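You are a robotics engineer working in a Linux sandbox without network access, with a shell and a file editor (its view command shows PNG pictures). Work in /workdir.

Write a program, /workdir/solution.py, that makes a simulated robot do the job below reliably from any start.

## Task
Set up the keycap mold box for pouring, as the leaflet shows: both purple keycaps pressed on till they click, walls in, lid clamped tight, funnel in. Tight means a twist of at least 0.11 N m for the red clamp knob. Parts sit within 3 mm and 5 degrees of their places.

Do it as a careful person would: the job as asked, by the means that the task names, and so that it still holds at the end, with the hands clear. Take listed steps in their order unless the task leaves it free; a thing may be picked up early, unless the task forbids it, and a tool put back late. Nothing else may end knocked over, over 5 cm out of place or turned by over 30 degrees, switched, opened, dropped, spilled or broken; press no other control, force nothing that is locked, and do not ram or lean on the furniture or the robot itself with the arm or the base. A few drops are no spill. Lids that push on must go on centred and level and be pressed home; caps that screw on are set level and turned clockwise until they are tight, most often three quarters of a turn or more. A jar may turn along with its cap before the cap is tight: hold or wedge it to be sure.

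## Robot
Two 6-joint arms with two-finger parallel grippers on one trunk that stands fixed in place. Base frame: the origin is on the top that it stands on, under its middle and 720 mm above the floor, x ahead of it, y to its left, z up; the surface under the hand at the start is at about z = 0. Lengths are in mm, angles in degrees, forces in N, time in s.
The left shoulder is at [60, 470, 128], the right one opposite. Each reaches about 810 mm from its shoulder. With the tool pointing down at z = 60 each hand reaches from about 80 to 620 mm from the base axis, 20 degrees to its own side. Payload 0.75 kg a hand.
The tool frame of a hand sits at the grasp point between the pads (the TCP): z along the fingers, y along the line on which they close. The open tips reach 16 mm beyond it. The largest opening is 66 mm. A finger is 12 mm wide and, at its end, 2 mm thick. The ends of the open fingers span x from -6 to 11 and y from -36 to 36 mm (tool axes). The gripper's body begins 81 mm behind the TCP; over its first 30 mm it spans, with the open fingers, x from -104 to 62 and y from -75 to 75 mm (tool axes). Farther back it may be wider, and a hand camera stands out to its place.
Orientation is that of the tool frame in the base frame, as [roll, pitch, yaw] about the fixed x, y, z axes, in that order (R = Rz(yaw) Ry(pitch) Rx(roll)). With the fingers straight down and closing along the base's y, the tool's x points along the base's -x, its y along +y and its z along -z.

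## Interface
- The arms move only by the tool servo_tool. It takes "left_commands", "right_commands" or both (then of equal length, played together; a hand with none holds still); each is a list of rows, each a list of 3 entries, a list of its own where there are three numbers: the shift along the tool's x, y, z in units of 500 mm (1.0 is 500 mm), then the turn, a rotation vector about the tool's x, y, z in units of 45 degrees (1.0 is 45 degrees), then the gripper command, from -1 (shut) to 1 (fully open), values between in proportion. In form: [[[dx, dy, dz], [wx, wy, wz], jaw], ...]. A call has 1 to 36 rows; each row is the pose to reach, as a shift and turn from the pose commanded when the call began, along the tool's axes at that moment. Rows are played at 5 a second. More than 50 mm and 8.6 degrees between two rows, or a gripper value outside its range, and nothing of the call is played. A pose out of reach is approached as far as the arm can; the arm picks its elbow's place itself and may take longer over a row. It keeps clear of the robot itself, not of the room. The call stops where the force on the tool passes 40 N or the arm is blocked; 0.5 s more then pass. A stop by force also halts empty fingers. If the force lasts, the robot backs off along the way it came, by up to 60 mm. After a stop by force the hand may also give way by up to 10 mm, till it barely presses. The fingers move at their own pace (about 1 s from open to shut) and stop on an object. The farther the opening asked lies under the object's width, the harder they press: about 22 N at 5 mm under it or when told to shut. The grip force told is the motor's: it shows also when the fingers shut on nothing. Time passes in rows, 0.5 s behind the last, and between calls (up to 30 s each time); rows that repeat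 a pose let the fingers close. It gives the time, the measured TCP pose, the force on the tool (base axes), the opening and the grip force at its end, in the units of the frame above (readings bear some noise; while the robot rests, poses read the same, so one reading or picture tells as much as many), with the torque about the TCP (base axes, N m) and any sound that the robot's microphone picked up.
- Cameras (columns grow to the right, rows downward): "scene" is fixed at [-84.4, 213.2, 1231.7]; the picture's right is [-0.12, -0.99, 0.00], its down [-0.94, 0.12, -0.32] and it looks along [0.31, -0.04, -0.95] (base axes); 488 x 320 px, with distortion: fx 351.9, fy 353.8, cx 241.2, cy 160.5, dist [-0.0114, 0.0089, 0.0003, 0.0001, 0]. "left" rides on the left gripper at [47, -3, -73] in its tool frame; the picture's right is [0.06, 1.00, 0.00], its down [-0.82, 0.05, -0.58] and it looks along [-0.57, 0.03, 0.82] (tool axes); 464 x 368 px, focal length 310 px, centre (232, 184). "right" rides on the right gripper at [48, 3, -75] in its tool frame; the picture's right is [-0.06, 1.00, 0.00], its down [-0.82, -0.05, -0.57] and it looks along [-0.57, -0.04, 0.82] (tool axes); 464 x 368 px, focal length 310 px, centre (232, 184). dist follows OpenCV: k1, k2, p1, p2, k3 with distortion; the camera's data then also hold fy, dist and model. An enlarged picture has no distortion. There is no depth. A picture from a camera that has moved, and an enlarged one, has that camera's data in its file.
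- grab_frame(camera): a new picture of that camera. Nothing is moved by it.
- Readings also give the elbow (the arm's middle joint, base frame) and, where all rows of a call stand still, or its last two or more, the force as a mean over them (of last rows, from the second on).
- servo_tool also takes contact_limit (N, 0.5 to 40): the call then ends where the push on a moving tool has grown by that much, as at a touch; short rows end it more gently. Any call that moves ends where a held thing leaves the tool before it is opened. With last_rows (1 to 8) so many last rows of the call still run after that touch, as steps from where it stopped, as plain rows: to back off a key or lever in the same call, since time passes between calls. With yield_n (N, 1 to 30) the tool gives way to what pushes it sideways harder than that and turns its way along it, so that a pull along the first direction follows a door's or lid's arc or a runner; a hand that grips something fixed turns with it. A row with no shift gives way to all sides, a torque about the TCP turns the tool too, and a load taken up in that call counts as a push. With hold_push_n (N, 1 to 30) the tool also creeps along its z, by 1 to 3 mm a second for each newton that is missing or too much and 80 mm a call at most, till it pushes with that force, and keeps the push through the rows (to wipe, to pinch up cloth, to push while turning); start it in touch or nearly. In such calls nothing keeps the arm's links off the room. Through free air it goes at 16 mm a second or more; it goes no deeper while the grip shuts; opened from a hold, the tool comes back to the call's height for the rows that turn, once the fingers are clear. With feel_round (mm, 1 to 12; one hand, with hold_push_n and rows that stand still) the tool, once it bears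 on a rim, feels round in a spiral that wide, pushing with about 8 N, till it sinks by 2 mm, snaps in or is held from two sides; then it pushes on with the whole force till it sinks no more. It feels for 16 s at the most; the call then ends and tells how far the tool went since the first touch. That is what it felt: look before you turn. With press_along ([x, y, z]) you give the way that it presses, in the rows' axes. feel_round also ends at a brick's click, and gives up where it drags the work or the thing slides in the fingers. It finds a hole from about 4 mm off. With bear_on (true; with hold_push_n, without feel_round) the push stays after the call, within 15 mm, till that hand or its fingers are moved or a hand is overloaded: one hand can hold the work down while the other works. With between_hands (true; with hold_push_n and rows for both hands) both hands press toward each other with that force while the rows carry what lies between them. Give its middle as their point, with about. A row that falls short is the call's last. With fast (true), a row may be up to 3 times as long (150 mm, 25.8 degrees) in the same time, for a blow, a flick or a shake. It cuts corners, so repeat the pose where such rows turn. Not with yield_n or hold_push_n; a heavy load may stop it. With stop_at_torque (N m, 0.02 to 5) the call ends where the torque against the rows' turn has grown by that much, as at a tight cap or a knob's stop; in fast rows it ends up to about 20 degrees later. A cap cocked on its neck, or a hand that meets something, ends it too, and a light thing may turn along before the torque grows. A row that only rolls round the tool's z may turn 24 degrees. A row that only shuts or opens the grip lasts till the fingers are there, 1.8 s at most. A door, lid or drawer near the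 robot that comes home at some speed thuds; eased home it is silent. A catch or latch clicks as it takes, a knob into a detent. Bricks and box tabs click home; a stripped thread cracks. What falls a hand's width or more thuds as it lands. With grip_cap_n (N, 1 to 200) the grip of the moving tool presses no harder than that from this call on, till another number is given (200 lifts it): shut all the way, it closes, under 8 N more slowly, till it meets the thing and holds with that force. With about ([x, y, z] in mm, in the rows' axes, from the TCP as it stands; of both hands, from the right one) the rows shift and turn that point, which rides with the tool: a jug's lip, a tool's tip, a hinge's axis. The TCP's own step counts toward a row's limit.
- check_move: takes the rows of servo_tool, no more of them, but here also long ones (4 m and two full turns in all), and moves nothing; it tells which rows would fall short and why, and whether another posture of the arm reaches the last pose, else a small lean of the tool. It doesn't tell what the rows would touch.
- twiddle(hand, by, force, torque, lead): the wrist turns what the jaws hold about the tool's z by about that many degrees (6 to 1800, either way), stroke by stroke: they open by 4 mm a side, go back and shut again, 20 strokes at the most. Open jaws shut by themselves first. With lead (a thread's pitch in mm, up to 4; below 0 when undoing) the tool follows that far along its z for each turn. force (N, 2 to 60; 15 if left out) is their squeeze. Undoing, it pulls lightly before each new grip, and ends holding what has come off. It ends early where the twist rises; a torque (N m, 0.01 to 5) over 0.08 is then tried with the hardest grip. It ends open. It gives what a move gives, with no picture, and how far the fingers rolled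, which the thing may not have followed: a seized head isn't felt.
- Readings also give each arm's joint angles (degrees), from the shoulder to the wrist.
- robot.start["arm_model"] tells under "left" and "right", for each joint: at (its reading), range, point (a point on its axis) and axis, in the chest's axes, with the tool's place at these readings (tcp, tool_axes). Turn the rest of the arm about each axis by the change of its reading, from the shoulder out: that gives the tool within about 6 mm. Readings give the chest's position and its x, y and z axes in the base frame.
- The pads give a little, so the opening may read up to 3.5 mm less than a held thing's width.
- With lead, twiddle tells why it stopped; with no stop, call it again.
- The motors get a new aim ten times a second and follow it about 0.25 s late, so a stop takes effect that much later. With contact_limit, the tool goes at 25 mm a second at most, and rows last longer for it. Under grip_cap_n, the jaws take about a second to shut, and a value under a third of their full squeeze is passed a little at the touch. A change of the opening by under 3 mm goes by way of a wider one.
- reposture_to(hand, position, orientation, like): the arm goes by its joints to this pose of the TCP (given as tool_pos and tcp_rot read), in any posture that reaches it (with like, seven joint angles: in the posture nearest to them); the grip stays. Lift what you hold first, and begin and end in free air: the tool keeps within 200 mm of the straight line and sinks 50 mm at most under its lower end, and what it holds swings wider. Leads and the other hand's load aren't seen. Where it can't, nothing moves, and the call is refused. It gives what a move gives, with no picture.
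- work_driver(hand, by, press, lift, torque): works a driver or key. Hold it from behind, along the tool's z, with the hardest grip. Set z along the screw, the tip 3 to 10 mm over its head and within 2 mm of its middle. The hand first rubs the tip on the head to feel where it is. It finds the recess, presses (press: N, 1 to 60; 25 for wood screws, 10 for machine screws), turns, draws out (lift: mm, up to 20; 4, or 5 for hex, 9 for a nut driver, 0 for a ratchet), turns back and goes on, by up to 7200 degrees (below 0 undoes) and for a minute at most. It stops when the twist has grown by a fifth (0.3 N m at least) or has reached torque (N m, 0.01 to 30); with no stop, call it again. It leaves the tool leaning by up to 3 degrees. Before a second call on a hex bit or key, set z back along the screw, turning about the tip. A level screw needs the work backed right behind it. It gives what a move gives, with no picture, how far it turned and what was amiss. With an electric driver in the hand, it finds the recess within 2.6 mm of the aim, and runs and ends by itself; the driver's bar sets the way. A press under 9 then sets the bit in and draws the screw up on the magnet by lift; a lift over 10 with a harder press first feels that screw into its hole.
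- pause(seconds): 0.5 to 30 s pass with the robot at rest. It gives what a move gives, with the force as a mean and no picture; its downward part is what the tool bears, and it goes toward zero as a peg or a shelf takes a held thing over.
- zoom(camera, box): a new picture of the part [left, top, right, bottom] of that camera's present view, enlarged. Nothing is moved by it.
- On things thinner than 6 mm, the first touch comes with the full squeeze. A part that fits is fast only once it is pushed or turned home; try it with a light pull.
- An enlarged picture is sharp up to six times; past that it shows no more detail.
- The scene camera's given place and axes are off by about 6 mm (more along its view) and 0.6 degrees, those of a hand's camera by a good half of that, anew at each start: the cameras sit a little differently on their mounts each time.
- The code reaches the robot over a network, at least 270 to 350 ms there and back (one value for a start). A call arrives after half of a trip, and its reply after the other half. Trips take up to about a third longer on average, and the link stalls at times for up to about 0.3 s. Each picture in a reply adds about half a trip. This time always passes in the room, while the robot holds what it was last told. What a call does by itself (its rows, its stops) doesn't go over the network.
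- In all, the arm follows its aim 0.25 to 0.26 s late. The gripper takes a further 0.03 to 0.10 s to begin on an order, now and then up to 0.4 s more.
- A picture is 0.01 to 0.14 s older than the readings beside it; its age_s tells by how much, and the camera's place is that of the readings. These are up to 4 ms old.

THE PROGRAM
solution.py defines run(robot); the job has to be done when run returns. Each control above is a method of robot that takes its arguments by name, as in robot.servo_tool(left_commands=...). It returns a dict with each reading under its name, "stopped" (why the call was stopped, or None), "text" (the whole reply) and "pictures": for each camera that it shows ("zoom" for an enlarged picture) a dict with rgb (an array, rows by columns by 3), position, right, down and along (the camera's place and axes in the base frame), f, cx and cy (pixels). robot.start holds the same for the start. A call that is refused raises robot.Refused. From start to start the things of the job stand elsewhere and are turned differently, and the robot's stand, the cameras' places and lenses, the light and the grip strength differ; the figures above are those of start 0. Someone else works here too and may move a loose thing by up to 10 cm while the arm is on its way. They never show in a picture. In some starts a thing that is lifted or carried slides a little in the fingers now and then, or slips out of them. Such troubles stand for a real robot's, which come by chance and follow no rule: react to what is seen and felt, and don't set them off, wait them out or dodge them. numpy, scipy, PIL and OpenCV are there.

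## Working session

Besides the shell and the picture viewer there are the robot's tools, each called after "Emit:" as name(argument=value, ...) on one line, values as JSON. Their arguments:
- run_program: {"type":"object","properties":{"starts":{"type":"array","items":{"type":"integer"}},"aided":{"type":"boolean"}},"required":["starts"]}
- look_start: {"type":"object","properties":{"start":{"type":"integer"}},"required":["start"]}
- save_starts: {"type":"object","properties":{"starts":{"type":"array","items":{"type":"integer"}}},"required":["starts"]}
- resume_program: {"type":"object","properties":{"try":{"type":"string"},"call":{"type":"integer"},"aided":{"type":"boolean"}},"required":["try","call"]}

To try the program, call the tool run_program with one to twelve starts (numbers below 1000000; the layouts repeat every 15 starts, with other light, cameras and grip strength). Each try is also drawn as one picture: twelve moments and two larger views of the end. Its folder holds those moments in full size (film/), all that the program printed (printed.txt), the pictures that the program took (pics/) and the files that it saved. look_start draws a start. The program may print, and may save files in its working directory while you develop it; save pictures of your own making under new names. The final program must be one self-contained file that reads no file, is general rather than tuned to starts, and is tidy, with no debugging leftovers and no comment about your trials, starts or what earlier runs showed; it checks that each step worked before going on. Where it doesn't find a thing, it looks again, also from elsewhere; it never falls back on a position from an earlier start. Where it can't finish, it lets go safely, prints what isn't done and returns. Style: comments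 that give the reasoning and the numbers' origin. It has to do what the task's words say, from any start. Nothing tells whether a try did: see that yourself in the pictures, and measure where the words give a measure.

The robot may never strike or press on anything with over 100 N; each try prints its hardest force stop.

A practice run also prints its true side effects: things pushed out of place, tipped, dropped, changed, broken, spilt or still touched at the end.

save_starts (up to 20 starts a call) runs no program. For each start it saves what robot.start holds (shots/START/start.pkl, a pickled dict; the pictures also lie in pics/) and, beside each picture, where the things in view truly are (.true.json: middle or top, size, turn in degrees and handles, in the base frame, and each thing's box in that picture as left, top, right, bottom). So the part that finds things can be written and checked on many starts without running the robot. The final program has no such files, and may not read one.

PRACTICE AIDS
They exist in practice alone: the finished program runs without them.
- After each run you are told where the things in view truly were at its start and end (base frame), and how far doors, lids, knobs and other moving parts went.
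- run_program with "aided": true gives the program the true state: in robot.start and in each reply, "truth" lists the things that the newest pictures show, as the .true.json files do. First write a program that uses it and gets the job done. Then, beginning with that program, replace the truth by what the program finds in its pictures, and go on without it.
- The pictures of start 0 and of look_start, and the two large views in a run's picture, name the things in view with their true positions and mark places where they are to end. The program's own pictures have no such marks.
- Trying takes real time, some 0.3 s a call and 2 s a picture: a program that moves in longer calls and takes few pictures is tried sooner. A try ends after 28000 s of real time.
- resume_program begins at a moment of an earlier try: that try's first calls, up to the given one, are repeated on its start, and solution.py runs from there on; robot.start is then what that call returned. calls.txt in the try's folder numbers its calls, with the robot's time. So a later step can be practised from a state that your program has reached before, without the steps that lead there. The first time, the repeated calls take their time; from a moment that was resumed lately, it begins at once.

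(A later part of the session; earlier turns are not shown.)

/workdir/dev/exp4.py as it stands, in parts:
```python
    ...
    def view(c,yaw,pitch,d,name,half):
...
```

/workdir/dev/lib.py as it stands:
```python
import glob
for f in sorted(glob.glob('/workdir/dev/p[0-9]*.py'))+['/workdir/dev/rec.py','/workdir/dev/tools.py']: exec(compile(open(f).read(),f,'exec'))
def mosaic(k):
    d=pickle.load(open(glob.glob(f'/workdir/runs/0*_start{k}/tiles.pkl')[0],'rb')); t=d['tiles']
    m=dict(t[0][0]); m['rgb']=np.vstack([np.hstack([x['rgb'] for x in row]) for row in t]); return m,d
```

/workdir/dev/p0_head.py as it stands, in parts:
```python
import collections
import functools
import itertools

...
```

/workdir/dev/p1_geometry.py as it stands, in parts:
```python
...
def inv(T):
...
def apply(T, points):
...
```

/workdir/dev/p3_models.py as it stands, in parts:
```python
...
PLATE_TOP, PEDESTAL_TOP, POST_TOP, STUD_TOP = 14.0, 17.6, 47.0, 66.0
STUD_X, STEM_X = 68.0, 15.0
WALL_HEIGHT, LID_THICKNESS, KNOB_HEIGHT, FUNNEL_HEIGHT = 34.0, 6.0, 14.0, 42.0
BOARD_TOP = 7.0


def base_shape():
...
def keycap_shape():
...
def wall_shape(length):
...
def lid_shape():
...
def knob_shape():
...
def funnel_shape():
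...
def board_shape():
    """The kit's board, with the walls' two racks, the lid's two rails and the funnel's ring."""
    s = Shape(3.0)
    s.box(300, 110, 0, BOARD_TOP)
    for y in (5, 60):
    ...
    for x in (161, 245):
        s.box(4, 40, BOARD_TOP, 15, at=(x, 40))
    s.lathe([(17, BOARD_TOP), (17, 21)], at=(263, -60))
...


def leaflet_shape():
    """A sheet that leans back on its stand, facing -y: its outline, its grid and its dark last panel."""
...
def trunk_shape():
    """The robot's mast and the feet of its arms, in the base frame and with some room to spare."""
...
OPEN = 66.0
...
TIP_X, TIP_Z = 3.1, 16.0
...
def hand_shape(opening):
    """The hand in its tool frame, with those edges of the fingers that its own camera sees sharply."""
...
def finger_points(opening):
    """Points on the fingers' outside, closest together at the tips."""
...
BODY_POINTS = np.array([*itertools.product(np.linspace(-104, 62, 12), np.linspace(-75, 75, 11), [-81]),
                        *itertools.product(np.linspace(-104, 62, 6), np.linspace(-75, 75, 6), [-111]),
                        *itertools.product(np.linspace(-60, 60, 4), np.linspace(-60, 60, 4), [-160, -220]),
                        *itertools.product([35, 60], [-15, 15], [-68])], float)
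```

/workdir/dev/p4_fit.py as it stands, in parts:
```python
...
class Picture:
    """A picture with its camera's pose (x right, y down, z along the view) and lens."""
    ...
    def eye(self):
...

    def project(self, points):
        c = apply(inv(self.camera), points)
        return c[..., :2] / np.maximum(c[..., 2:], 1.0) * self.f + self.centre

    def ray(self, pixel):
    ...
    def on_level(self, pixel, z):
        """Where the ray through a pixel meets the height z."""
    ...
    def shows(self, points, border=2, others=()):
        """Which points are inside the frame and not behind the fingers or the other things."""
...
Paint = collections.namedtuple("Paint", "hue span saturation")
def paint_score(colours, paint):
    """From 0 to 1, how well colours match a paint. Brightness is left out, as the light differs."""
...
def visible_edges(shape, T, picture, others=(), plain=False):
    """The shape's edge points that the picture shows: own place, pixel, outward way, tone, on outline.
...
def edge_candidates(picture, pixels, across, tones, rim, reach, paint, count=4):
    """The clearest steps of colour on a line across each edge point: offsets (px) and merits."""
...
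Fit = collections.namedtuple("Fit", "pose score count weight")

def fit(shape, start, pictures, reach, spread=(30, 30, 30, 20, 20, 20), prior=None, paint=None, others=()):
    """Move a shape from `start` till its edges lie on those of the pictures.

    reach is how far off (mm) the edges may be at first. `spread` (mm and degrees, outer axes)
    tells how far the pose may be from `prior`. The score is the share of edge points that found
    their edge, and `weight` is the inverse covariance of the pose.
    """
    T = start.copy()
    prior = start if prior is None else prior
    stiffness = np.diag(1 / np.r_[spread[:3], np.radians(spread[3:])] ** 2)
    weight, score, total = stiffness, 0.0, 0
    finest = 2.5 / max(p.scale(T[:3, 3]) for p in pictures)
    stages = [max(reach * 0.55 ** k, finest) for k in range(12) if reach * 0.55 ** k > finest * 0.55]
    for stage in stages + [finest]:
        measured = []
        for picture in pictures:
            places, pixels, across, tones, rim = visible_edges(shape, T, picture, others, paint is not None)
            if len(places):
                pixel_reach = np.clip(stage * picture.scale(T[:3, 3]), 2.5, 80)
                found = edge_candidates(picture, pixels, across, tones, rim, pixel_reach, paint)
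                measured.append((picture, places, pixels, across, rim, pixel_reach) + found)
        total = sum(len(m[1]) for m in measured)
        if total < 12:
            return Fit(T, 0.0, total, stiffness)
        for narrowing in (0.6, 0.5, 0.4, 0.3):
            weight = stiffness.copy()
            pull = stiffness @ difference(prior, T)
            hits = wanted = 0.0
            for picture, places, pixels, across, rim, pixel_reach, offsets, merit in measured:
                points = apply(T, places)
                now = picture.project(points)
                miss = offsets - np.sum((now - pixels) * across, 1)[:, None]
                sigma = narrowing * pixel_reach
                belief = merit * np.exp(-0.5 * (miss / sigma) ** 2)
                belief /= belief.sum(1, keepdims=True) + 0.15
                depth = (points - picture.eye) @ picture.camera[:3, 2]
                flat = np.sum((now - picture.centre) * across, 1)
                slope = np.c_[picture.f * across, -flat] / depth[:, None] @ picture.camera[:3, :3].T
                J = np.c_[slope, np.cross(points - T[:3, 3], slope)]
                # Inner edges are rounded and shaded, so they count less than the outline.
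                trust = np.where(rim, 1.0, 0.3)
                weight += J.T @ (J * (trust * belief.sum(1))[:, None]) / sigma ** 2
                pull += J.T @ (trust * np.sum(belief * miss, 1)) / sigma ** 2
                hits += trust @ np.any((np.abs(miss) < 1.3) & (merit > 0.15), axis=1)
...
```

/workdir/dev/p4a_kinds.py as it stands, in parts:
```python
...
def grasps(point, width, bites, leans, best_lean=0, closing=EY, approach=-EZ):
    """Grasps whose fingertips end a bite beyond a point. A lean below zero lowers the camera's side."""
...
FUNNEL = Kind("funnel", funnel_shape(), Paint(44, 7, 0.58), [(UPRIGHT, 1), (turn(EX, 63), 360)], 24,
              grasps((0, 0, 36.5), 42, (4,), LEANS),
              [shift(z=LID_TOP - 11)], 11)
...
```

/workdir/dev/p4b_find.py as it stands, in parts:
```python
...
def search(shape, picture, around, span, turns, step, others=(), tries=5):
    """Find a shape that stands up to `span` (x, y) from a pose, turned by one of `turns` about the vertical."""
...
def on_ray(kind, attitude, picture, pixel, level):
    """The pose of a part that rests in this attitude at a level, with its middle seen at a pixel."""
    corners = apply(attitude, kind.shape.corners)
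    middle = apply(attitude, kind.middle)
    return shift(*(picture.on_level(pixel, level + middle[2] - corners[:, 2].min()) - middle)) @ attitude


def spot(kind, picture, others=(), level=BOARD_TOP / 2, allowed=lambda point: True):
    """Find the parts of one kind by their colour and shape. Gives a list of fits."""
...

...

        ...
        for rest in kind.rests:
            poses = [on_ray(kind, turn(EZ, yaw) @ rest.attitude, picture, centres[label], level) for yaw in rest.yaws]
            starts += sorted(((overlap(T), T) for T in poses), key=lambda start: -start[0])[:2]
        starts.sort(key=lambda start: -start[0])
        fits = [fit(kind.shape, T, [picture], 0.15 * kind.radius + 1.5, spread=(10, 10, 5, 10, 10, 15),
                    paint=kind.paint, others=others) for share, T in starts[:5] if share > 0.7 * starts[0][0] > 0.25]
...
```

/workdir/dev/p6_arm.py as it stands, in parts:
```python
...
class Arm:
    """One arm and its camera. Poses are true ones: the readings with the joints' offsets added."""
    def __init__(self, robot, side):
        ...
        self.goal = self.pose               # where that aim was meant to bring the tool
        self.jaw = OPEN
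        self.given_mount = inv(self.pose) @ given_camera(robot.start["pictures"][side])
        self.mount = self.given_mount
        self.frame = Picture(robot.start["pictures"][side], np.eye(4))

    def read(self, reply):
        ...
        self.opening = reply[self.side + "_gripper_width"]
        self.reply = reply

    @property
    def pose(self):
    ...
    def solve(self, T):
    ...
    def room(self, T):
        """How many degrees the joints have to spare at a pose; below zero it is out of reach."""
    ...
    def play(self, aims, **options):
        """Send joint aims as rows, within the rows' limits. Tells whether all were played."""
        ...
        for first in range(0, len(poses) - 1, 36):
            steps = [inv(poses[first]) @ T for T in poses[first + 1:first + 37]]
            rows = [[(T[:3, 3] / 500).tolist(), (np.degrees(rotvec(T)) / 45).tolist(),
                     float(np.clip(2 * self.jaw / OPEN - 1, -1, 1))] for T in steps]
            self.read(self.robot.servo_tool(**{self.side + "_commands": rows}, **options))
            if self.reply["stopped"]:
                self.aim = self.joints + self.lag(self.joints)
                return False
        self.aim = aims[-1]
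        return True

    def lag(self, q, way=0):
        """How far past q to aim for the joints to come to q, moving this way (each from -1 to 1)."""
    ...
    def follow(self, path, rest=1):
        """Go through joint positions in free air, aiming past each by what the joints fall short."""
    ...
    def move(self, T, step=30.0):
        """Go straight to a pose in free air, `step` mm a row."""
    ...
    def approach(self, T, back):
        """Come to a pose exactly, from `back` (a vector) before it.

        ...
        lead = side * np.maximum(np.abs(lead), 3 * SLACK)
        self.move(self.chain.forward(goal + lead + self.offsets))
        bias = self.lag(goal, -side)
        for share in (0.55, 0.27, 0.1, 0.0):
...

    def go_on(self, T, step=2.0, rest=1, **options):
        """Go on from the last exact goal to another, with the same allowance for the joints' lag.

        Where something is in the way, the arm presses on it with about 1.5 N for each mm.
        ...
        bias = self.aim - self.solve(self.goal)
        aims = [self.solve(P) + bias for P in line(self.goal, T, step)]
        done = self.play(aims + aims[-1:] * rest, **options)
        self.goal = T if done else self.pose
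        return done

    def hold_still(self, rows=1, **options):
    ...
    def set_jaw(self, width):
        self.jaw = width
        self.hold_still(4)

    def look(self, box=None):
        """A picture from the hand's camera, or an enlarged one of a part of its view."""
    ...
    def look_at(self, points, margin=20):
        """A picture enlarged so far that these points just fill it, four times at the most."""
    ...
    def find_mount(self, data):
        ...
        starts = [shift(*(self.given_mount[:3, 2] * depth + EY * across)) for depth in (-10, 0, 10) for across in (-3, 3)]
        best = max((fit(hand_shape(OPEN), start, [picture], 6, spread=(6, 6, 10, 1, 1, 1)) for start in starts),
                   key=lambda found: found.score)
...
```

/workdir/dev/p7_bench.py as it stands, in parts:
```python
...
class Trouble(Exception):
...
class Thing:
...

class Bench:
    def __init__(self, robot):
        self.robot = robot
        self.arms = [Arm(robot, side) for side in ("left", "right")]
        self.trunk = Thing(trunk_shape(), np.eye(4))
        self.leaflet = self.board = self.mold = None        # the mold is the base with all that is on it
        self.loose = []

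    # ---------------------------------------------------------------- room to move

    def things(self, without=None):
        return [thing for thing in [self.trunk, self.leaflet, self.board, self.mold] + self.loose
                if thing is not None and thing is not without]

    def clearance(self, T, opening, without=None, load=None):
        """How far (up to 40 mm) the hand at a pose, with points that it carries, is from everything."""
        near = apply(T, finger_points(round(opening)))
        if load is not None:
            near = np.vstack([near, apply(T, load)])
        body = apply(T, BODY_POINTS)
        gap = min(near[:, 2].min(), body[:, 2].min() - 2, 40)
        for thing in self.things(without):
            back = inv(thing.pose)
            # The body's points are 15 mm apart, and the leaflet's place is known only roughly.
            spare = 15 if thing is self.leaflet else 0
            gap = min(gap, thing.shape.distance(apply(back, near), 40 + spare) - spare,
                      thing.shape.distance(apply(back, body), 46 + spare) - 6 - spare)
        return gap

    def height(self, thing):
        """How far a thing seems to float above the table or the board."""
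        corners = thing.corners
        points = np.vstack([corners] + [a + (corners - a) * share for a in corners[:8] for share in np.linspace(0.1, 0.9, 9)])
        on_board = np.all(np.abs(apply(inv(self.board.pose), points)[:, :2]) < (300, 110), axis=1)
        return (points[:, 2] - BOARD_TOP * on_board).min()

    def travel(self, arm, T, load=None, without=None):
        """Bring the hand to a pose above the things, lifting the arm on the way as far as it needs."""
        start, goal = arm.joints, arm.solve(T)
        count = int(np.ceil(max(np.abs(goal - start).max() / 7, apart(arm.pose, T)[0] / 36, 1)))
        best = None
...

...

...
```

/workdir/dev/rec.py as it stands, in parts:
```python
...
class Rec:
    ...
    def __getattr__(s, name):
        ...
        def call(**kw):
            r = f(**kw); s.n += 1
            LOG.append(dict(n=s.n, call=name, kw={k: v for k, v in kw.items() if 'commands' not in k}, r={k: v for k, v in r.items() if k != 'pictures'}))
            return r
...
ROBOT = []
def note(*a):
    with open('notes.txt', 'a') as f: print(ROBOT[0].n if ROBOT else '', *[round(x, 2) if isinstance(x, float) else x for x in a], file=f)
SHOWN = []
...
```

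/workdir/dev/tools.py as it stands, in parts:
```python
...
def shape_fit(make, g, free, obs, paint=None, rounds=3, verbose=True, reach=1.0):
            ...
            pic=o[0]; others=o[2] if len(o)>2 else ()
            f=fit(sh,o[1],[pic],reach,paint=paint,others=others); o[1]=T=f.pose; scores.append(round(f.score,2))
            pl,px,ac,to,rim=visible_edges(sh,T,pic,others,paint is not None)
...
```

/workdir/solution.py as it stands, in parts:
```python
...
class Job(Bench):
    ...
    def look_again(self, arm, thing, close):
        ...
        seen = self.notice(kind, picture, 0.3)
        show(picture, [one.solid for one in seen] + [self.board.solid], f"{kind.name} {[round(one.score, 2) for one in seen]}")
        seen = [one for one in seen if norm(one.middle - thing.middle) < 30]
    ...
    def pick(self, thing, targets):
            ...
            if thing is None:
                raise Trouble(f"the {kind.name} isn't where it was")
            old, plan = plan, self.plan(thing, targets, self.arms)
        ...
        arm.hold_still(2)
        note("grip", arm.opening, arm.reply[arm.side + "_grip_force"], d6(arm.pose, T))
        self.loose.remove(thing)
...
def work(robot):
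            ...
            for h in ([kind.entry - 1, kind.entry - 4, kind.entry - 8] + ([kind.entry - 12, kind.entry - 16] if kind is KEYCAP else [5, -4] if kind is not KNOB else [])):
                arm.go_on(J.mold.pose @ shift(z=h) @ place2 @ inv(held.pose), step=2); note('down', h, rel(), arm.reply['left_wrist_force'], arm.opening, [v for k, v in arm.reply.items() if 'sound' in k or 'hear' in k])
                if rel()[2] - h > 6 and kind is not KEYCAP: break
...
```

```bash
cd /workdir && cat >> dev/tools.py <<'E'
def vload(run,k):
    d=pickle.load(open(glob.glob(f'/workdir/runs/{run}*/v{k:03d}.pkl')[0],'rb')); p=Picture(d['pic'])
    if d['tool'] is not None: p.blockers=[(hand_shape(round(min(d['opening'],66))),d['tool'])]
    return p,d
def hsv(c):
    r,g,b=np.moveaxis(np.asarray(c,np.float32),-1,0); hi=np.maximum(np.maximum(r,g),b); lo=np.minimum(np.minimum(r,g),b)
    return np.degrees(np.arctan2(3**.5*(g-b),2*r-g-b))%360,(hi-lo)/(hi+10),hi
E
cat > dev/t1.py <<'E'
exec(open('/workdir/dev/lib.py').read())
p,d=vload('014',40)
h,s,v=hsv(p.smooth)
for nm,box in dict(inside=(205,40,255,100),wood=(60,20,150,80),table=(380,20,450,100)).items():
    c=np.s_[box[1]:box[3],box[0]:box[2]]; print(nm,[np.percentile(x[c],[5,50,95]).round(2) for x in (h,s,v)])
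print([(f.score,f.pose[:3,3]) for f in spot(FUNNEL,p)])
m=paint_score(p.smooth,FUNNEL.paint)
save('/workdir/pics/t.png',np.hstack([p.rgb,np.dstack([m*255]*3).astype(np.uint8)]))
# colour statistics of parts over many starts and cameras
for k in range(15):
    S=pickle.load(open(f'/workdir/shots/{k}/start.pkl','rb'))
    out=[]
    for cam in ('left','right','scene'):
        rgb=S['pictures'][cam]['rgb'][:,:,:3].astype(np.float32); h,s,v=hsv(rgb); m=(s<0.2)&(v>np.percentile(v,70))
        w=np.median(rgb[m],0); out.append((w/w[1]).round(2)[[0,2]].tolist()+[int(w[1])])
    print(k,np.round(out,2).tolist())
E
python3 dev/t1.py
```

```text
inside [array([39.23, 43.47, 45.64]), array([0.6 , 0.8 , 0.84]), array([ 59.94, 109.73, 202.12])]
wood [array([32.83, 34.32, 35.56]), array([0.28, 0.3 , 0.37]), array([123.88, 192.2 , 204.1 ])]
table [array([33.4 , 36.04, 38.64]), array([0.08, 0.09, 0.09]), array([198.68, 204.17, 206.59])]
[(np.float64(0.579282630071395), array([347.74, 102.73,  -9.71]))]
0 [[1.04, 0.96, 242.0], [1.03, 0.97, 219.0], [1.02, 0.96, 212.0]]
1 [[1.05, 0.94, 208.0], [1.03, 0.95, 212.0], [1.1, 0.9, 187.0]]
2 [[1.08, 0.93, 199.0], [1.05, 0.97, 241.0], [1.05, 0.95, 221.0]]
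3 [[1.09, 0.9, 169.0], [1.05, 0.91, 196.0], [1.09, 0.9, 201.0]]
4 [[1.06, 0.97, 219.0], [1.02, 0.97, 219.0], [1.04, 0.98, 197.0]]
5 [[1.05, 0.95, 188.0], [1.11, 0.91, 205.0], [1.04, 0.95, 222.0]]
6 [[1.02, 0.97, 195.0], [1.04, 0.97, 221.0], [1.02, 1.0, 197.0]]
7 [[1.1, 0.94, 206.0], [1.09, 0.94, 176.0], [1.04, 0.94, 183.0]]
8 [[1.13, 0.95, 206.0], [1.0, 1.03, 185.0], [1.05, 0.98, 185.0]]
9 [[1.05, 0.96, 185.0], [1.11, 0.92, 189.0], [1.09, 0.98, 168.0]]
10 [[1.05, 0.96, 197.0], [1.03, 0.98, 189.0], [1.04, 0.99, 165.0]]
11 [[1.09, 0.94, 203.0], [0.94, 1.01, 193.0], [1.06, 0.95, 189.0]]
12 [[1.03, 0.97, 230.0], [1.02, 0.96, 200.0], [1.04, 0.95, 192.0]]
13 [[1.04, 0.95, 216.0], [1.03, 0.93, 228.0], [1.05, 0.93, 194.0]]
14 [[1.04, 0.93, 220.0], [1.04, 0.93, 199.0], [1.05, 0.93, 225.0]]
```

View /workdir/pics/t.png

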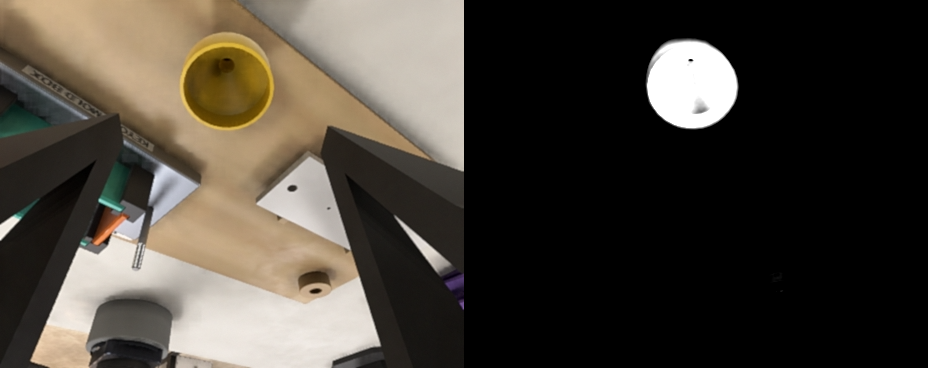

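```bash
cd /workdir && cat > dev/t1.py <<'E'
exec(open('/workdir/dev/lib.py').read())
S=pickle.load(open('/workdir/shots/1/start.pkl','rb'))
class R: start=S
A=Arm(R,'left'); A.find_mount(S['pictures']['left']); print(A.mount)
P=Picture(S['pictures']['left'],A.mount)
for off in (0,4,8):
  for lean in (-24,-12,0,12,24):
    g=grasps((off,0,25),5,(3,),(lean,))[0]; H=inv(g.pose)
    print(off,lean,P.project(apply(H,[(40.5,0,34),(40.5,0,0),(-40.5,0,34),(45,0,-4),(-45,0,-4)]))[:,1].round())
import time
t=time.time()
for i in range(1000): A.room(tool_at(300,200,100))
print(time.time()-t)
E
python3 dev/t1.py; grep -n "out of reach" -r runs/014_start1/calls.txt | head; python3 - <<'E'
import pickle
L=pickle.load(open('/workdir/runs/014_start1/log.pkl','rb'))
for l in L:
    for k,v in l['r'].items():
        if 'out of reach' in k: print(l['n'],k,v,l['r']['left_joint angles'])
print([ (k,v) for k,v in L[30]['r'].items() if 'allow' in k], L[30]['r']['left_joint angles'])
S=pickle.load(open('/workdir/shots/1/start.pkl','rb')); print(S['arm_model']['left']['range'])
E
```

```text
[[  0.06  -0.82  -0.57  47.73]
 [  1.     0.05   0.04  -0.76]
 [ -0.    -0.57   0.82 -75.66]
 [  0.     0.     0.     1.  ]]
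0 -24 [218. 152.  39. 151. -76.]
0 -12 [234. 173.   8. 173. -58.]
0 0 [249. 193. -11. 196. -35.]
0 12 [261. 213. -18. 218. -10.]
0 24 [270. 232. -15. 239.  15.]
4 -24 [214. 146.  19. 146. -97.]
4 -12 [228. 166. -15. 167. -77.]
4 0 [241. 186. -33. 189. -51.]
4 12 [251. 205. -38. 210. -24.]
4 24 [258. 223. -32. 230.   4.]
8 -24 [ 209.  141.   -5.  140. -121.]
8 -12 [222. 160. -40. 161. -97.]
8 0 [233. 179. -57. 182. -68.]
8 12 [241. 197. -59. 202. -38.]
8 24 [246. 214. -49. 221.  -8.]
0.38501572608947754
234 left hand out of reach, approached as far as the arm can row 6 (row 6: joint 6 at its end (1 is at the shoulder); short by 2.0 mm and 5.0 degrees) [53.0, 3.2, 0.0, 115.2, 0.3, 67.8, -175.2]
236 left hand out of reach, approached as far as the arm can row 1 (row 1: joint 6 at its end (1 is at the shoulder); short by 4.0 mm and 6.0 degrees) [53.4, 3.2, 0.0, 115.1, 0.3, 67.8, -175.2]
[("left joints allow a turn about the tool's z of", [80.0, -260.0])] [12.4, -16.1, 0.0, 140.9, 15.9, 53.0, -88.4]
[[-175.0, 175.0], [-104.0, 70.0], [0.0, 0.0], [2.0, 178.0], [-175.0, 175.0], [-105.0, 126.0], [-175.0, 175.0]]
```

```bash
cd /workdir/dev && python3 - <<'E'
import re
def sub(f,a,b,n=1):
    s=open(f).read(); assert s.count(a)>=1,(f,a); assert n==0 or s.count(a)==n,(f,a,s.count(a)); open(f,'w').write(s.replace(a,b))
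# honest weights
sub('p4_fit.py','''                # Inner edges are rounded and shaded, so they count less than the outline.
                trust = np.where(rim, 1.0, 0.3)
''','''                # Neighbouring points err alike, so eight count as one. Inner edges are rounded
                # and shaded, so they count less than the outline.
                trust = np.where(rim, 1.0, 0.3) / 8
''')
sub('p4_fit.py','''    def project(self, points):
''','''    def seen_from(self, frame):
        """The same picture, with its camera and blockers given in another frame."""
        other = copy.copy(self)
        other.camera = inv(frame) @ self.camera
        other.blockers = [(shape, inv(frame) @ T) for shape, T in self.blockers]
        return other

    def project(self, points):
''')
sub('p0_head.py','import collections\n','import collections\nimport copy\n')
s=open('p4_fit.py').read()
s=s.replace('def fit(shape, start, pictures, reach,','def fit(shape, start, picture, reach,')
a=s.index('    T = start.copy()\n    prior ='); 
s=s[:a]+'''    T = start.copy()
    stiffness = np.diag(1 / np.r_[spread[:3], np.radians(spread[3:])] ** 2)
    scale = picture.scale(T[:3, 3])
    stages = [reach * scale * 0.55 ** k for k in range(12) if reach * scale * 0.55 ** k > 2.5]
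    for pixel_reach in np.minimum(stages + [2.5, 2.5], 80):
        places, pixels, across, tones, rim = visible_edges(shape, T, picture, others, paint is not None)
        if len(places) < 12:
            return Fit(T, 0.0, len(places), stiffness)
        offsets, merit = edge_candidates(picture, pixels, across, tones, rim, pixel_reach, paint)
        # Neighbouring points err alike, so eight count as one. Inner edges are rounded and
        # shaded, so they count less than the outline.
        trust = np.where(rim, 1.0, 0.3) / 8
        for sigma in np.array([0.6, 0.5, 0.4, 0.3]) * pixel_reach:
            points = apply(T, places)
            now = picture.project(points)
            miss = offsets - np.sum((now - pixels) * across, 1)[:, None]
            belief = merit * np.exp(-0.5 * (miss / sigma) ** 2)
            belief /= belief.sum(1, keepdims=True) + 0.15
            depth = (points - picture.eye) @ picture.camera[:3, 2]
            flat = np.sum((now - picture.centre) * across, 1)
            slope = np.c_[picture.f * across, -flat] / depth[:, None] @ picture.camera[:3, :3].T
            J = np.c_[slope, np.cross(points - T[:3, 3], slope)]
            weight = stiffness + J.T @ (J * (trust * belief.sum(1))[:, None]) / sigma ** 2
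            pull = stiffness @ difference(start, T) + J.T @ (trust * np.sum(belief * miss, 1)) / sigma ** 2
            T = nudge(T, np.linalg.solve(weight, pull))
    # In an enlarged picture the shapes' own errors show, which are about 0.2 mm.
    hits = np.any((np.abs(miss) < np.clip(0.2 * scale, 1.3, 2.4)) & (merit > 0.15), axis=1)
    return Fit(T, float(trust @ hits / trust.sum()), len(places), weight)


def refit(shape, start, picture, reach, spread, **options):
    """Fit a shape that is believed not to have moved, unless a freer fit is clearly the better one."""
    near = fit(shape, start, picture, reach, spread, **options)
    free = fit(shape, start, picture, reach + 3, (8, 8, 8, 6, 6, 6), **options)
    return free if free.score > near.score + 0.08 else near
'''
s=s.replace('spread=(30, 30, 30, 20, 20, 20), prior=None, paint=None','spread=(30, 30, 30, 20, 20, 20), paint=None').replace("tells how far the pose may be from `prior`.","tells how far the pose may be from `start`.").replace("lie on those of the pictures.","lie on those of the picture.")
open('p4_fit.py','w').write(s)
for f in ('p4b_find.py','p6_arm.py','tools.py'):
    s=open(f).read(); s=s.replace('[picture]','picture').replace('o[1],[pic]','o[1],pic'); open(f,'w').write(s)
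E
cat > p4a_kinds.py <<'E'
# ======================================================================================
# The kinds of parts: how each looks, may lie and may be held, and where it goes
# ======================================================================================

Rest = collections.namedtuple("Rest", "attitude period")            # a way to lie; it repeats every `period` of yaw
Grasp = collections.namedtuple("Grasp", "pose width cost direct")   # the tool's pose in the part's frame


def grasps(point, width, bites, leans, closing=EY, approach=-EZ, direct=True):
    """Grasps whose fingertips end a bite beyond a point. A lean below zero lowers the camera's side.

    Only direct ones are fit for putting the part in; the others serve to set a fallen part upright.
    """
    found = []
    for lean, bite in itertools.product(leans, bites):
        along = apply(turn(closing, lean), approach)
        tool = pose(np.c_[np.cross(closing, along), closing, along], point) @ shift(-TIP_X, 0, bite - TIP_Z)
        found.append(Grasp(tool, width, ((abs(lean) / 15) ** 1.5 if direct else 3) + 0.6 * (bites[0] - bite), direct))
    return found


class Kind:
    """`twins` are the turns that leave a part the same. `entry` is how far above its place it first
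    meets what it goes into, and `seat` how far above its place pressing alone brings it."""

    def __init__(self, name, shape, paint, twins, rests, holds, places, entry, seat=0.0):
        self.name, self.shape, self.paint, self.grasps = name, shape, paint, holds
        self.places, self.entry, self.seat = places, entry, seat
        self.rests = [Rest(*rest) for rest in rests]
        self.twins = [turn(EZ, 360 * k / twins) for k in range(twins)]
        self.round = twins > 4
        corners = shape.corners
        self.middle = (corners.min(0) + corners.max(0)) / 2
        self.radius = np.linalg.norm(corners - self.middle, axis=1).max()

    def attitudes(self, rest, step):
        return [turn(EZ, yaw) @ rest.attitude for yaw in range(0, rest.period, step)]

    def levelled(self, T):
        """The resting attitude that is nearest to a pose."""
        if self.round:
            attitudes = [turn(EZ, heading(T[:3, 2]) + 90) @ rest.attitude for rest in self.rests]
            return min(attitudes, key=lambda attitude: angle(attitude[:3, 2], T[:3, 2]))
        ups = [T[:3, :3] @ (rest.attitude @ twin)[2, :3] for rest in self.rests for twin in self.twins]
        return swing(max(ups, key=lambda up: up[2]), EZ) @ pose(T[:3, :3])

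    def resting(self, attitude, point):
        """The pose of a part that rests at the height of a point, with its middle over it."""
        lowest = apply(attitude, self.shape.corners)[:, 2].min() - self.shape.corners[:, 2].min()
        return shift(*(point - np.r_[apply(attitude, self.middle)[:2], lowest])) @ attitude


UPRIGHT = np.eye(4)
LEANS = (-36, -24, -12, 0, 12, 24, 36)
STEEP = (-50, -40, 40, 50)      # two of these make the quarter turn that stands a fallen part up
LID_LEVEL = PLATE_TOP + WALL_HEIGHT
LID_TOP = LID_LEVEL + LID_THICKNESS
SLOT_DEPTH = POST_TOP - PLATE_TOP

KEYCAP = Kind("keycap", keycap_shape(), Paint(272, 18, 0.22), 4, [(UPRIGHT, 90)],
              grasps((0, 0, 5), 17.5, (2.5, 1, -0.5), LEANS),
              [shift(x, 0, PEDESTAL_TOP) for x in (STEM_X, -STEM_X)], 4)
# The long wall is held 5 mm off its middle, so that the hand's camera sees both its ends.
LONG_WALL = Kind("long wall", wall_shape(81), Paint(163, 16, 0.22), 2, [(UPRIGHT, 180)],
                 grasps((-5, 0, 25), 5, (3,), LEANS),
                 [shift(0, y, PLATE_TOP) for y in (24, -24)], SLOT_DEPTH)
SHORT_WALL = Kind("short wall", wall_shape(41), Paint(22, 5.5, 0.58), 2, [(UPRIGHT, 180)],
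                  grasps((0, 0, 25), 5, (3, 1), LEANS),
                  [shift(x, 0, PLATE_TOP) @ turn(EZ, 90) for x in (44, -44)], SLOT_DEPTH)
LID = Kind("lid", lid_shape(), None, 2, [(UPRIGHT, 180)],
           grasps((0, 0, 3), 56, (2, 0.5, -1), LEANS),
           [shift(z=LID_LEVEL)], STUD_TOP - LID_LEVEL)
KNOB = Kind("knob", knob_shape(), Paint(2, 7, 0.38), 24, [(UPRIGHT, 1)],
            grasps((0, 0, 7), 25.5, (3, 1), LEANS),
            [shift(x, 0, LID_TOP) for x in (STUD_X, -STUD_X)], STUD_TOP - LID_TOP, seat=6.0)
FUNNEL = Kind("funnel", funnel_shape(), Paint(44, 7, 0.52), 24, [(UPRIGHT, 1), (turn(EX, 63), 360)],
              grasps((0, 0, 36.5), 42, (4,), LEANS),
              [shift(z=LID_TOP - 11)], 11)
KINDS = [KEYCAP, LONG_WALL, SHORT_WALL, LID, KNOB, FUNNEL]      # in the leaflet's order
E
python3 - <<'E'
def sub(f,a,b,n=1):
    s=open(f).read(); assert s.count(a)==n,(f,a,s.count(a)); open(f,'w').write(s.replace(a,b))
f='/workdir/dev/p4b_find.py'
sub(f,'''    corners = apply(attitude, kind.shape.corners)
    middle = apply(attitude, kind.middle)
    return shift(*(picture.on_level(pixel, level + middle[2] - corners[:, 2].min()) - middle)) @ attitude
''','''    T = kind.resting(attitude, level * EZ)
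    return shift(*picture.on_level(pixel, apply(T, kind.middle)[2])[:2]) @ T
''')
sub(f,'''poses = [on_ray(kind, turn(EZ, yaw) @ rest.attitude, picture, centres[label], level) for yaw in rest.yaws]''','''poses = [on_ray(kind, attitude, picture, centres[label], level) for attitude in kind.attitudes(rest, 15)]''')
sub(f,'spread=(10, 10, 5, 10, 10, 15)','spread=(10, 10, 4, 8, 8, 15)')
f='/workdir/dev/p6_arm.py'
sub(f,'''        self.jaw = OPEN
''','''        self.jaw = OPEN
        self.load = None                    # the part in the fingers, with its pose in the tool's frame
        self.sounds = []                    # what the microphone has picked up
''')
sub(f,'''        self.reply = reply
''','''        self.reply = reply
''')
sub(f,'''            self.read(self.robot.servo_tool(**{self.side + "_commands": rows}, **options))
            if self.reply["stopped"]:
                self.aim = self.joints + self.lag(self.joints)
                return False
        self.aim = aims[-1]
        return True
''','''            if not self.send(rows, **options):
                return False
        self.aim = aims[-1]
        return True

    def send(self, steps, **options):
        """Play poses, given from the one last commanded, as one call. Tells whether all were played."""
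        jaw = float(np.clip(2 * self.jaw / OPEN - 1, -1, 1))
        rows = [[(T[:3, 3] / 500).tolist(), (np.degrees(rotvec(T)) / 45).tolist(), jaw] for T in steps]
        self.read(self.robot.servo_tool(**{self.side + "_commands": rows}, **options))
        self.sounds += [line for line in self.reply["text"].splitlines() if "sound" in line or "hear" in line]
        if self.reply["stopped"]:
            note("STOP", self.reply["stopped"])
            self.aim, self.goal = self.joints + self.lag(self.joints), self.pose
        return not self.reply["stopped"]

    def roll(self, degrees, rate, **options):
        """Turn the wrist alone, clockwise seen from behind, by `rate` degrees a row."""
        while abs(degrees) > 0.1:
            part = np.clip(degrees, -min(170, 35 * rate), min(170, 35 * rate))
            angles = np.linspace(0, part, int(np.ceil(abs(part) / rate)) + 1)[1:]
            aim = self.aim.copy()
            done = self.send([turn(EZ, a) for a in angles], **options)
            self.aim = np.r_[aim[:5], aim[5] - part if done else self.joints[5]]
            self.goal = self.pose
            if not done:
                return False
            degrees -= part
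        return True
''')
sub(f,'''            steps = [inv(poses[first]) @ T for T in poses[first + 1:first + 37]]
            rows = [[(T[:3, 3] / 500).tolist(), (np.degrees(rotvec(T)) / 45).tolist(),
                     float(np.clip(2 * self.jaw / OPEN - 1, -1, 1))] for T in steps]
            if not self.send(rows, **options):
''','''            if not self.send([inv(poses[first]) @ T for T in poses[first + 1:first + 37]], **options):
''')
sub(f,'''    def go_on(self, T, step=2.0, rest=1, **options):
        """Go on from the last exact goal to another, with the same allowance for the joints' lag.
''','''    def go_on(self, *goals, step=2.0):
        """Go on from the last exact goal through others, with the same allowance for the joints' lag.
''')
sub(f,'''        aims = [self.solve(P) + bias for P in line(self.goal, T, step)]
        done = self.play(aims + aims[-1:] * rest, **options)
        self.goal = T if done else self.pose
        return done
''','''        aims = [self.solve(P) + bias for A, B in zip((self.goal,) + goals, goals) for P in line(A, B, step)]
        self.goal = goals[-1]
        return self.play(aims + aims[-1:])
''')
sub(f,'''        self.jaw = width
        self.hold_still(4)
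''','''        self.jaw = width
        self.hold_still(5)
''')
sub(f,'''        self.move(self.chain.forward(goal + lead + self.offsets))
        bias''','''        if not self.move(self.chain.forward(goal + lead + self.offsets)):
            return False
        bias''')
E
python3 - <<'E'
s=open('/workdir/dev/p7_bench.py').read()
a=s.index('class Bench:')
s=s[:a]+'''class Bench:
    def __init__(self, robot):
        self.robot = robot
        self.arms = [Arm(robot, side) for side in ("left", "right")]
        self.trunk = Thing(trunk_shape(), np.eye(4))
        self.leaflet = self.board = self.mold = None        # the mold is the base with all that is on it
        self.loose = []
        self.fitted = []                    # (kind, place) of the parts on the mold
        self.mirages = []                   # (kind, point) where the scene camera saw a part that wasn't there
        self.scene_error = np.eye(4)

    # ---------------------------------------------------------------- room to move

    def things(self, without=None):
        return [thing for thing in [self.trunk, self.leaflet, self.board, self.mold] + self.loose
                if thing is not None and thing is not without]

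    def clearance(self, T, opening, without=None, load=None):
        """How far (up to 40 mm) the hand at a pose, with what it carries, is from everything."""
        near = apply(T, finger_points(round(opening)))
        if load is not None:
            near = np.vstack([near, apply(T, load.corners)])
        body = apply(T, BODY_POINTS)
        gap = min(near[:, 2].min(), body[:, 2].min() - 2, 40)
        for thing in self.things(without):
            back = inv(thing.pose)
            # The body's points are 15 mm apart, and the leaflet's place is known only roughly.
            spare = 15 if thing is self.leaflet else 0
            gap = min(gap, thing.shape.distance(apply(back, near), 40 + spare) - spare,
                      thing.shape.distance(apply(back, body), 46 + spare) - 6 - spare)
        return gap

    def inside_board(self, points):
        """How far points are inside the board's outline; below zero they are over the table."""
        return np.min(BOARD_HALF - np.abs(apply(inv(self.board.pose), points)[..., :2]), axis=-1)

    def height(self, thing):
        """How far a thing seems to float above the table or the board."""
        corners = thing.corners
        points = np.vstack([a + (corners - a) * share for a in corners[:8] for share in np.linspace(0.1, 1, 10)])
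        return (points[:, 2] - BOARD_TOP * (self.inside_board(points) > 0)).min() - thing.shape.corners[:, 2].min()

    def travel(self, arm, T):
        """Bring the hand to a pose above the things, lifting the arm on the way as far as it needs."""
        start, goal = arm.joints, arm.solve(T)
        count = int(np.ceil(max(np.abs(goal - start).max() / 7, apart(arm.pose, T)[0] / 36, 1)))
        best = None
        for lift in (0, 4, 8, 14, 22, 32):
            raised = np.array([0, -lift, 0, 0, lift * (max(start[4], goal[4]) + lift < 120), 0])
            steps = int(np.ceil(lift / 4))
            path = [*np.linspace(start, start + raised, steps + 1), *np.linspace(start + raised, goal + raised, count + 1)[1:],
                    *np.linspace(goal + raised, goal, steps + 1)[1:]]
            poses = [arm.chain.forward(q + arm.offsets) for q in path]
            gaps = [min(self.clearance(P, arm.jaw, load=arm.load), P[2, 3] - 60) for P in poses]
            margin = min(gaps) - min(gaps[0] - 2, gaps[-1] - 2, 20)
            if best is None or margin > best[0]:
                best = margin, path
            if margin > 0:
                break
        if best[0] < 0: note("tight travel", best[0])
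        if not arm.follow(best[1][1:]) or apart(arm.pose, T)[0] > 25:
            raise Trouble(f"the {arm.side} arm didn't get where it was sent ({arm.reply['stopped']})")

    def park(self, arm):
        """Draw the arm in over its own side, out of the other's way and of the scene camera's view."""
        out = np.sign(arm.chain.shoulder[1])
        T = shift(*arm.chain.shoulder[:2], 300) @ turn(EZ, 55 * out) @ shift(x=190) @ turn(EY, 180)
        if apart(arm.pose, T)[0] > 30:
            self.travel(arm, T)

    def use(self, arm):
        """Make room for an arm by parking the other."""
        for other in self.arms:
            if other is not arm:
                self.park(other)

    def viewpoints(self, arm, target, distance):
        """Poses, clear of everything, in which the hand's camera has a point just above the fingertips."""
        sight = arm.mount[:3, :3] @ arm.frame.ray((arm.frame.centre[0], 95))
        poses = []
        for yaw, (pitch, roll) in itertools.product(range(0, 360, 30), ((0, 0), (-22, 12), (-22, -12), (18, 0), (-35, 0))):
            T = turn(EZ, yaw) @ turn(EY, 180 + pitch) @ turn(EX, roll)
            T = shift(*(target - apply(T, arm.mount[:3, 3] + distance * sight))) @ T
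            if arm.room(T) > 2 and T[2, 3] > CLEAR_HEIGHT + TIP_Z and self.clearance(T, OPEN, load=arm.load) > 25:
                poses.append(T)
        return poses

    # ---------------------------------------------------------------- finding things

    def overview(self):
        """The scene camera's picture, with both arms out of the way."""
        for arm in self.arms:
            self.park(arm)
        picture = scene_picture(self.robot)
        picture.camera = self.scene_error @ picture.camera
        return picture

    def survey(self):
        """Find what the scene camera shows. Its place is only roughly known, so all is 20 mm off at worst."""
        picture = self.overview()
        facing = turn(EZ, -90)      # the leaflet and the board stand so that the robot can read them
        self.leaflet = self.seek(leaflet_shape(), picture, shift(520, 450, 0) @ facing, (130, 230), range(-24, 25, 3), 8)
        self.board = self.seek(board_shape(), picture, shift(290, 100, 0) @ facing, (130, 230), range(-18, 19, 2), 8)
        self.board.pose = shift(*self.board.pose[:2, 3]) @ turn(EZ, heading(self.board.pose[:3, 0]))
        self.mold = self.seek(base_shape(), picture, shift(240, 80, 5), (220, 280), range(0, 180, 6), 6)
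        for kind in KINDS:
            self.notice(kind, picture)
        show(picture, [t.solid for t in self.things()[1:]], "scene")

    @staticmethod
    def seek(shape, picture, *where):
        found = search(shape, picture, *where)
        return Thing(shape, found.pose, score=found.score)

    def notice(self, kind, picture, least=0.12):
        """Enter the loose parts of one kind that a picture shows, and return them."""
        def allowed(point):
            # The leaflet has pictures of the parts, and parts that are in their places are not loose.
            frames = [inv(self.mold.pose @ place) for other, place in self.fitted if other is kind]
            return (in_work_area(point) and picture.shows(point, -1e4, [self.leaflet.solid])[0]
                    and not any(kind.shape.hides(apply(F, [point]), apply(F, picture.eye), 4)[0] for F in frames))

        if kind is LID:     # it is as white as the table, so only its edges tell
            fits = [search(kind.shape, picture, shift(280, 60, 12), (220, 360), range(0, 180, 5), 6)]
            fits = [found for found in fits if found.score > 0.5]
        else:
            fits = spot(kind, picture, [self.mold.solid], allowed=allowed)
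        seen = [Thing(kind.shape, found.pose, kind, found.score) for found in fits if found.score > least]
        self.loose = [old for old in self.loose if old.kind is not kind
                      or all(norm(old.middle - new.middle) > 28 for new in seen)] + seen
        return seen

    def settle(self, thing, picture, reach):
        """Refine a loose part's pose. A picture tells depth and tilt poorly, so resting level is preferred."""
        kind, options = thing.kind, dict(paint=thing.kind.paint, others=[self.mold.solid])
        best = fit(kind.shape, thing.pose, picture, reach, (6, 6, 6, 12, 12, 12), **options)
        merit = best.score - 0.1
        note("  free", round(best.score, 2), best.count, d6(best.pose, thing.pose), "tilt", tilt(best.pose), "z", best.pose[2, 3])
        inside = self.inside_board(thing.middle)
        attitude, pixel = kind.levelled(best.pose), picture.project(apply(best.pose, kind.middle))
        for level in [0] * int(inside < 10) + [BOARD_TOP] * int(inside > -10) + [RAIL_TOP] * int(kind is LID):
            found = fit(kind.shape, on_ray(kind, attitude, picture, pixel, level), picture, reach, (6, 6, 0.4, 0.2, 0.2, 8), **options)
            note("  level", level, round(found.score, 2), d6(found.pose, thing.pose), "z", found.pose[2, 3])
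            if found.score > merit:
                best, merit = found, found.score
        thing.pose, thing.score = best.pose, best.score

    def locate(self, thing, picture, span, others=()):
        """Fit the mold or the lid anew in a hand's picture, searching up to `span` mm round its place."""
        found = refit(thing.shape, thing.pose, picture, 4, (4, 4, 1, 0.4, 0.4, 2), others=others)
        for reach, turns, step in ((30, range(-12, 13, 4), 3), (130, range(-90, 90, 5), 5)):
            if found.score < 0.62 and reach <= span:
                other = search(thing.shape, picture, thing.pose, (reach, reach), turns, step, others)
                found = max(found, other, key=lambda one: one.score)
        return found

    def calibrate(self, arm):
        """Find the offsets of an arm's joints from pictures of one thing, taken in very different postures."""
        self.use(arm)
        lid = [thing for thing in self.loose if thing.kind is LID]
        distance, thing, poses = max(((distance, thing, self.viewpoints(arm, thing.middle, distance))
                                      for distance in (215, 290) for thing in [self.mold] + lid),
                                     key=lambda choice: min(len(choice[2]), 24))
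        joints = np.array([arm.solve(T) for T in poses]) * [1, 1, 1, 2, 2, 0.5]
        chosen = [int(np.argmin(np.abs(joints[:, 3]) + np.abs(joints[:, 5])))]
        while len(chosen) < min(6, len(poses)):
            chosen.append(int(np.argmax(np.linalg.norm(joints[:, None] - joints[chosen], axis=2).min(1))))
        views, before = [], thing.pose
        for index in chosen[:1] + sorted(chosen[1:], key=lambda i: joints[i, 5]):
            self.travel(arm, poses[index])
            picture = arm.look_at(thing.corners, 70 if len(views) < 2 else 12)
            found = fit(thing.shape, self.locate(thing, picture, 130).pose, picture, 2)
            if found.score > 0.55:
                # No picture is trusted to better than 0.3 mm and 0.2 degrees.
                spread = np.linalg.inv(found.weight) + np.diag(np.r_[[0.3] * 3, np.radians([0.2] * 3)] ** 2)
                views.append((arm.joints, inv(arm.pose) @ found.pose, np.linalg.cholesky(np.linalg.inv(spread)).T))
                thing.pose = found.pose
                misfit = self.solve_offsets(arm, thing, views)
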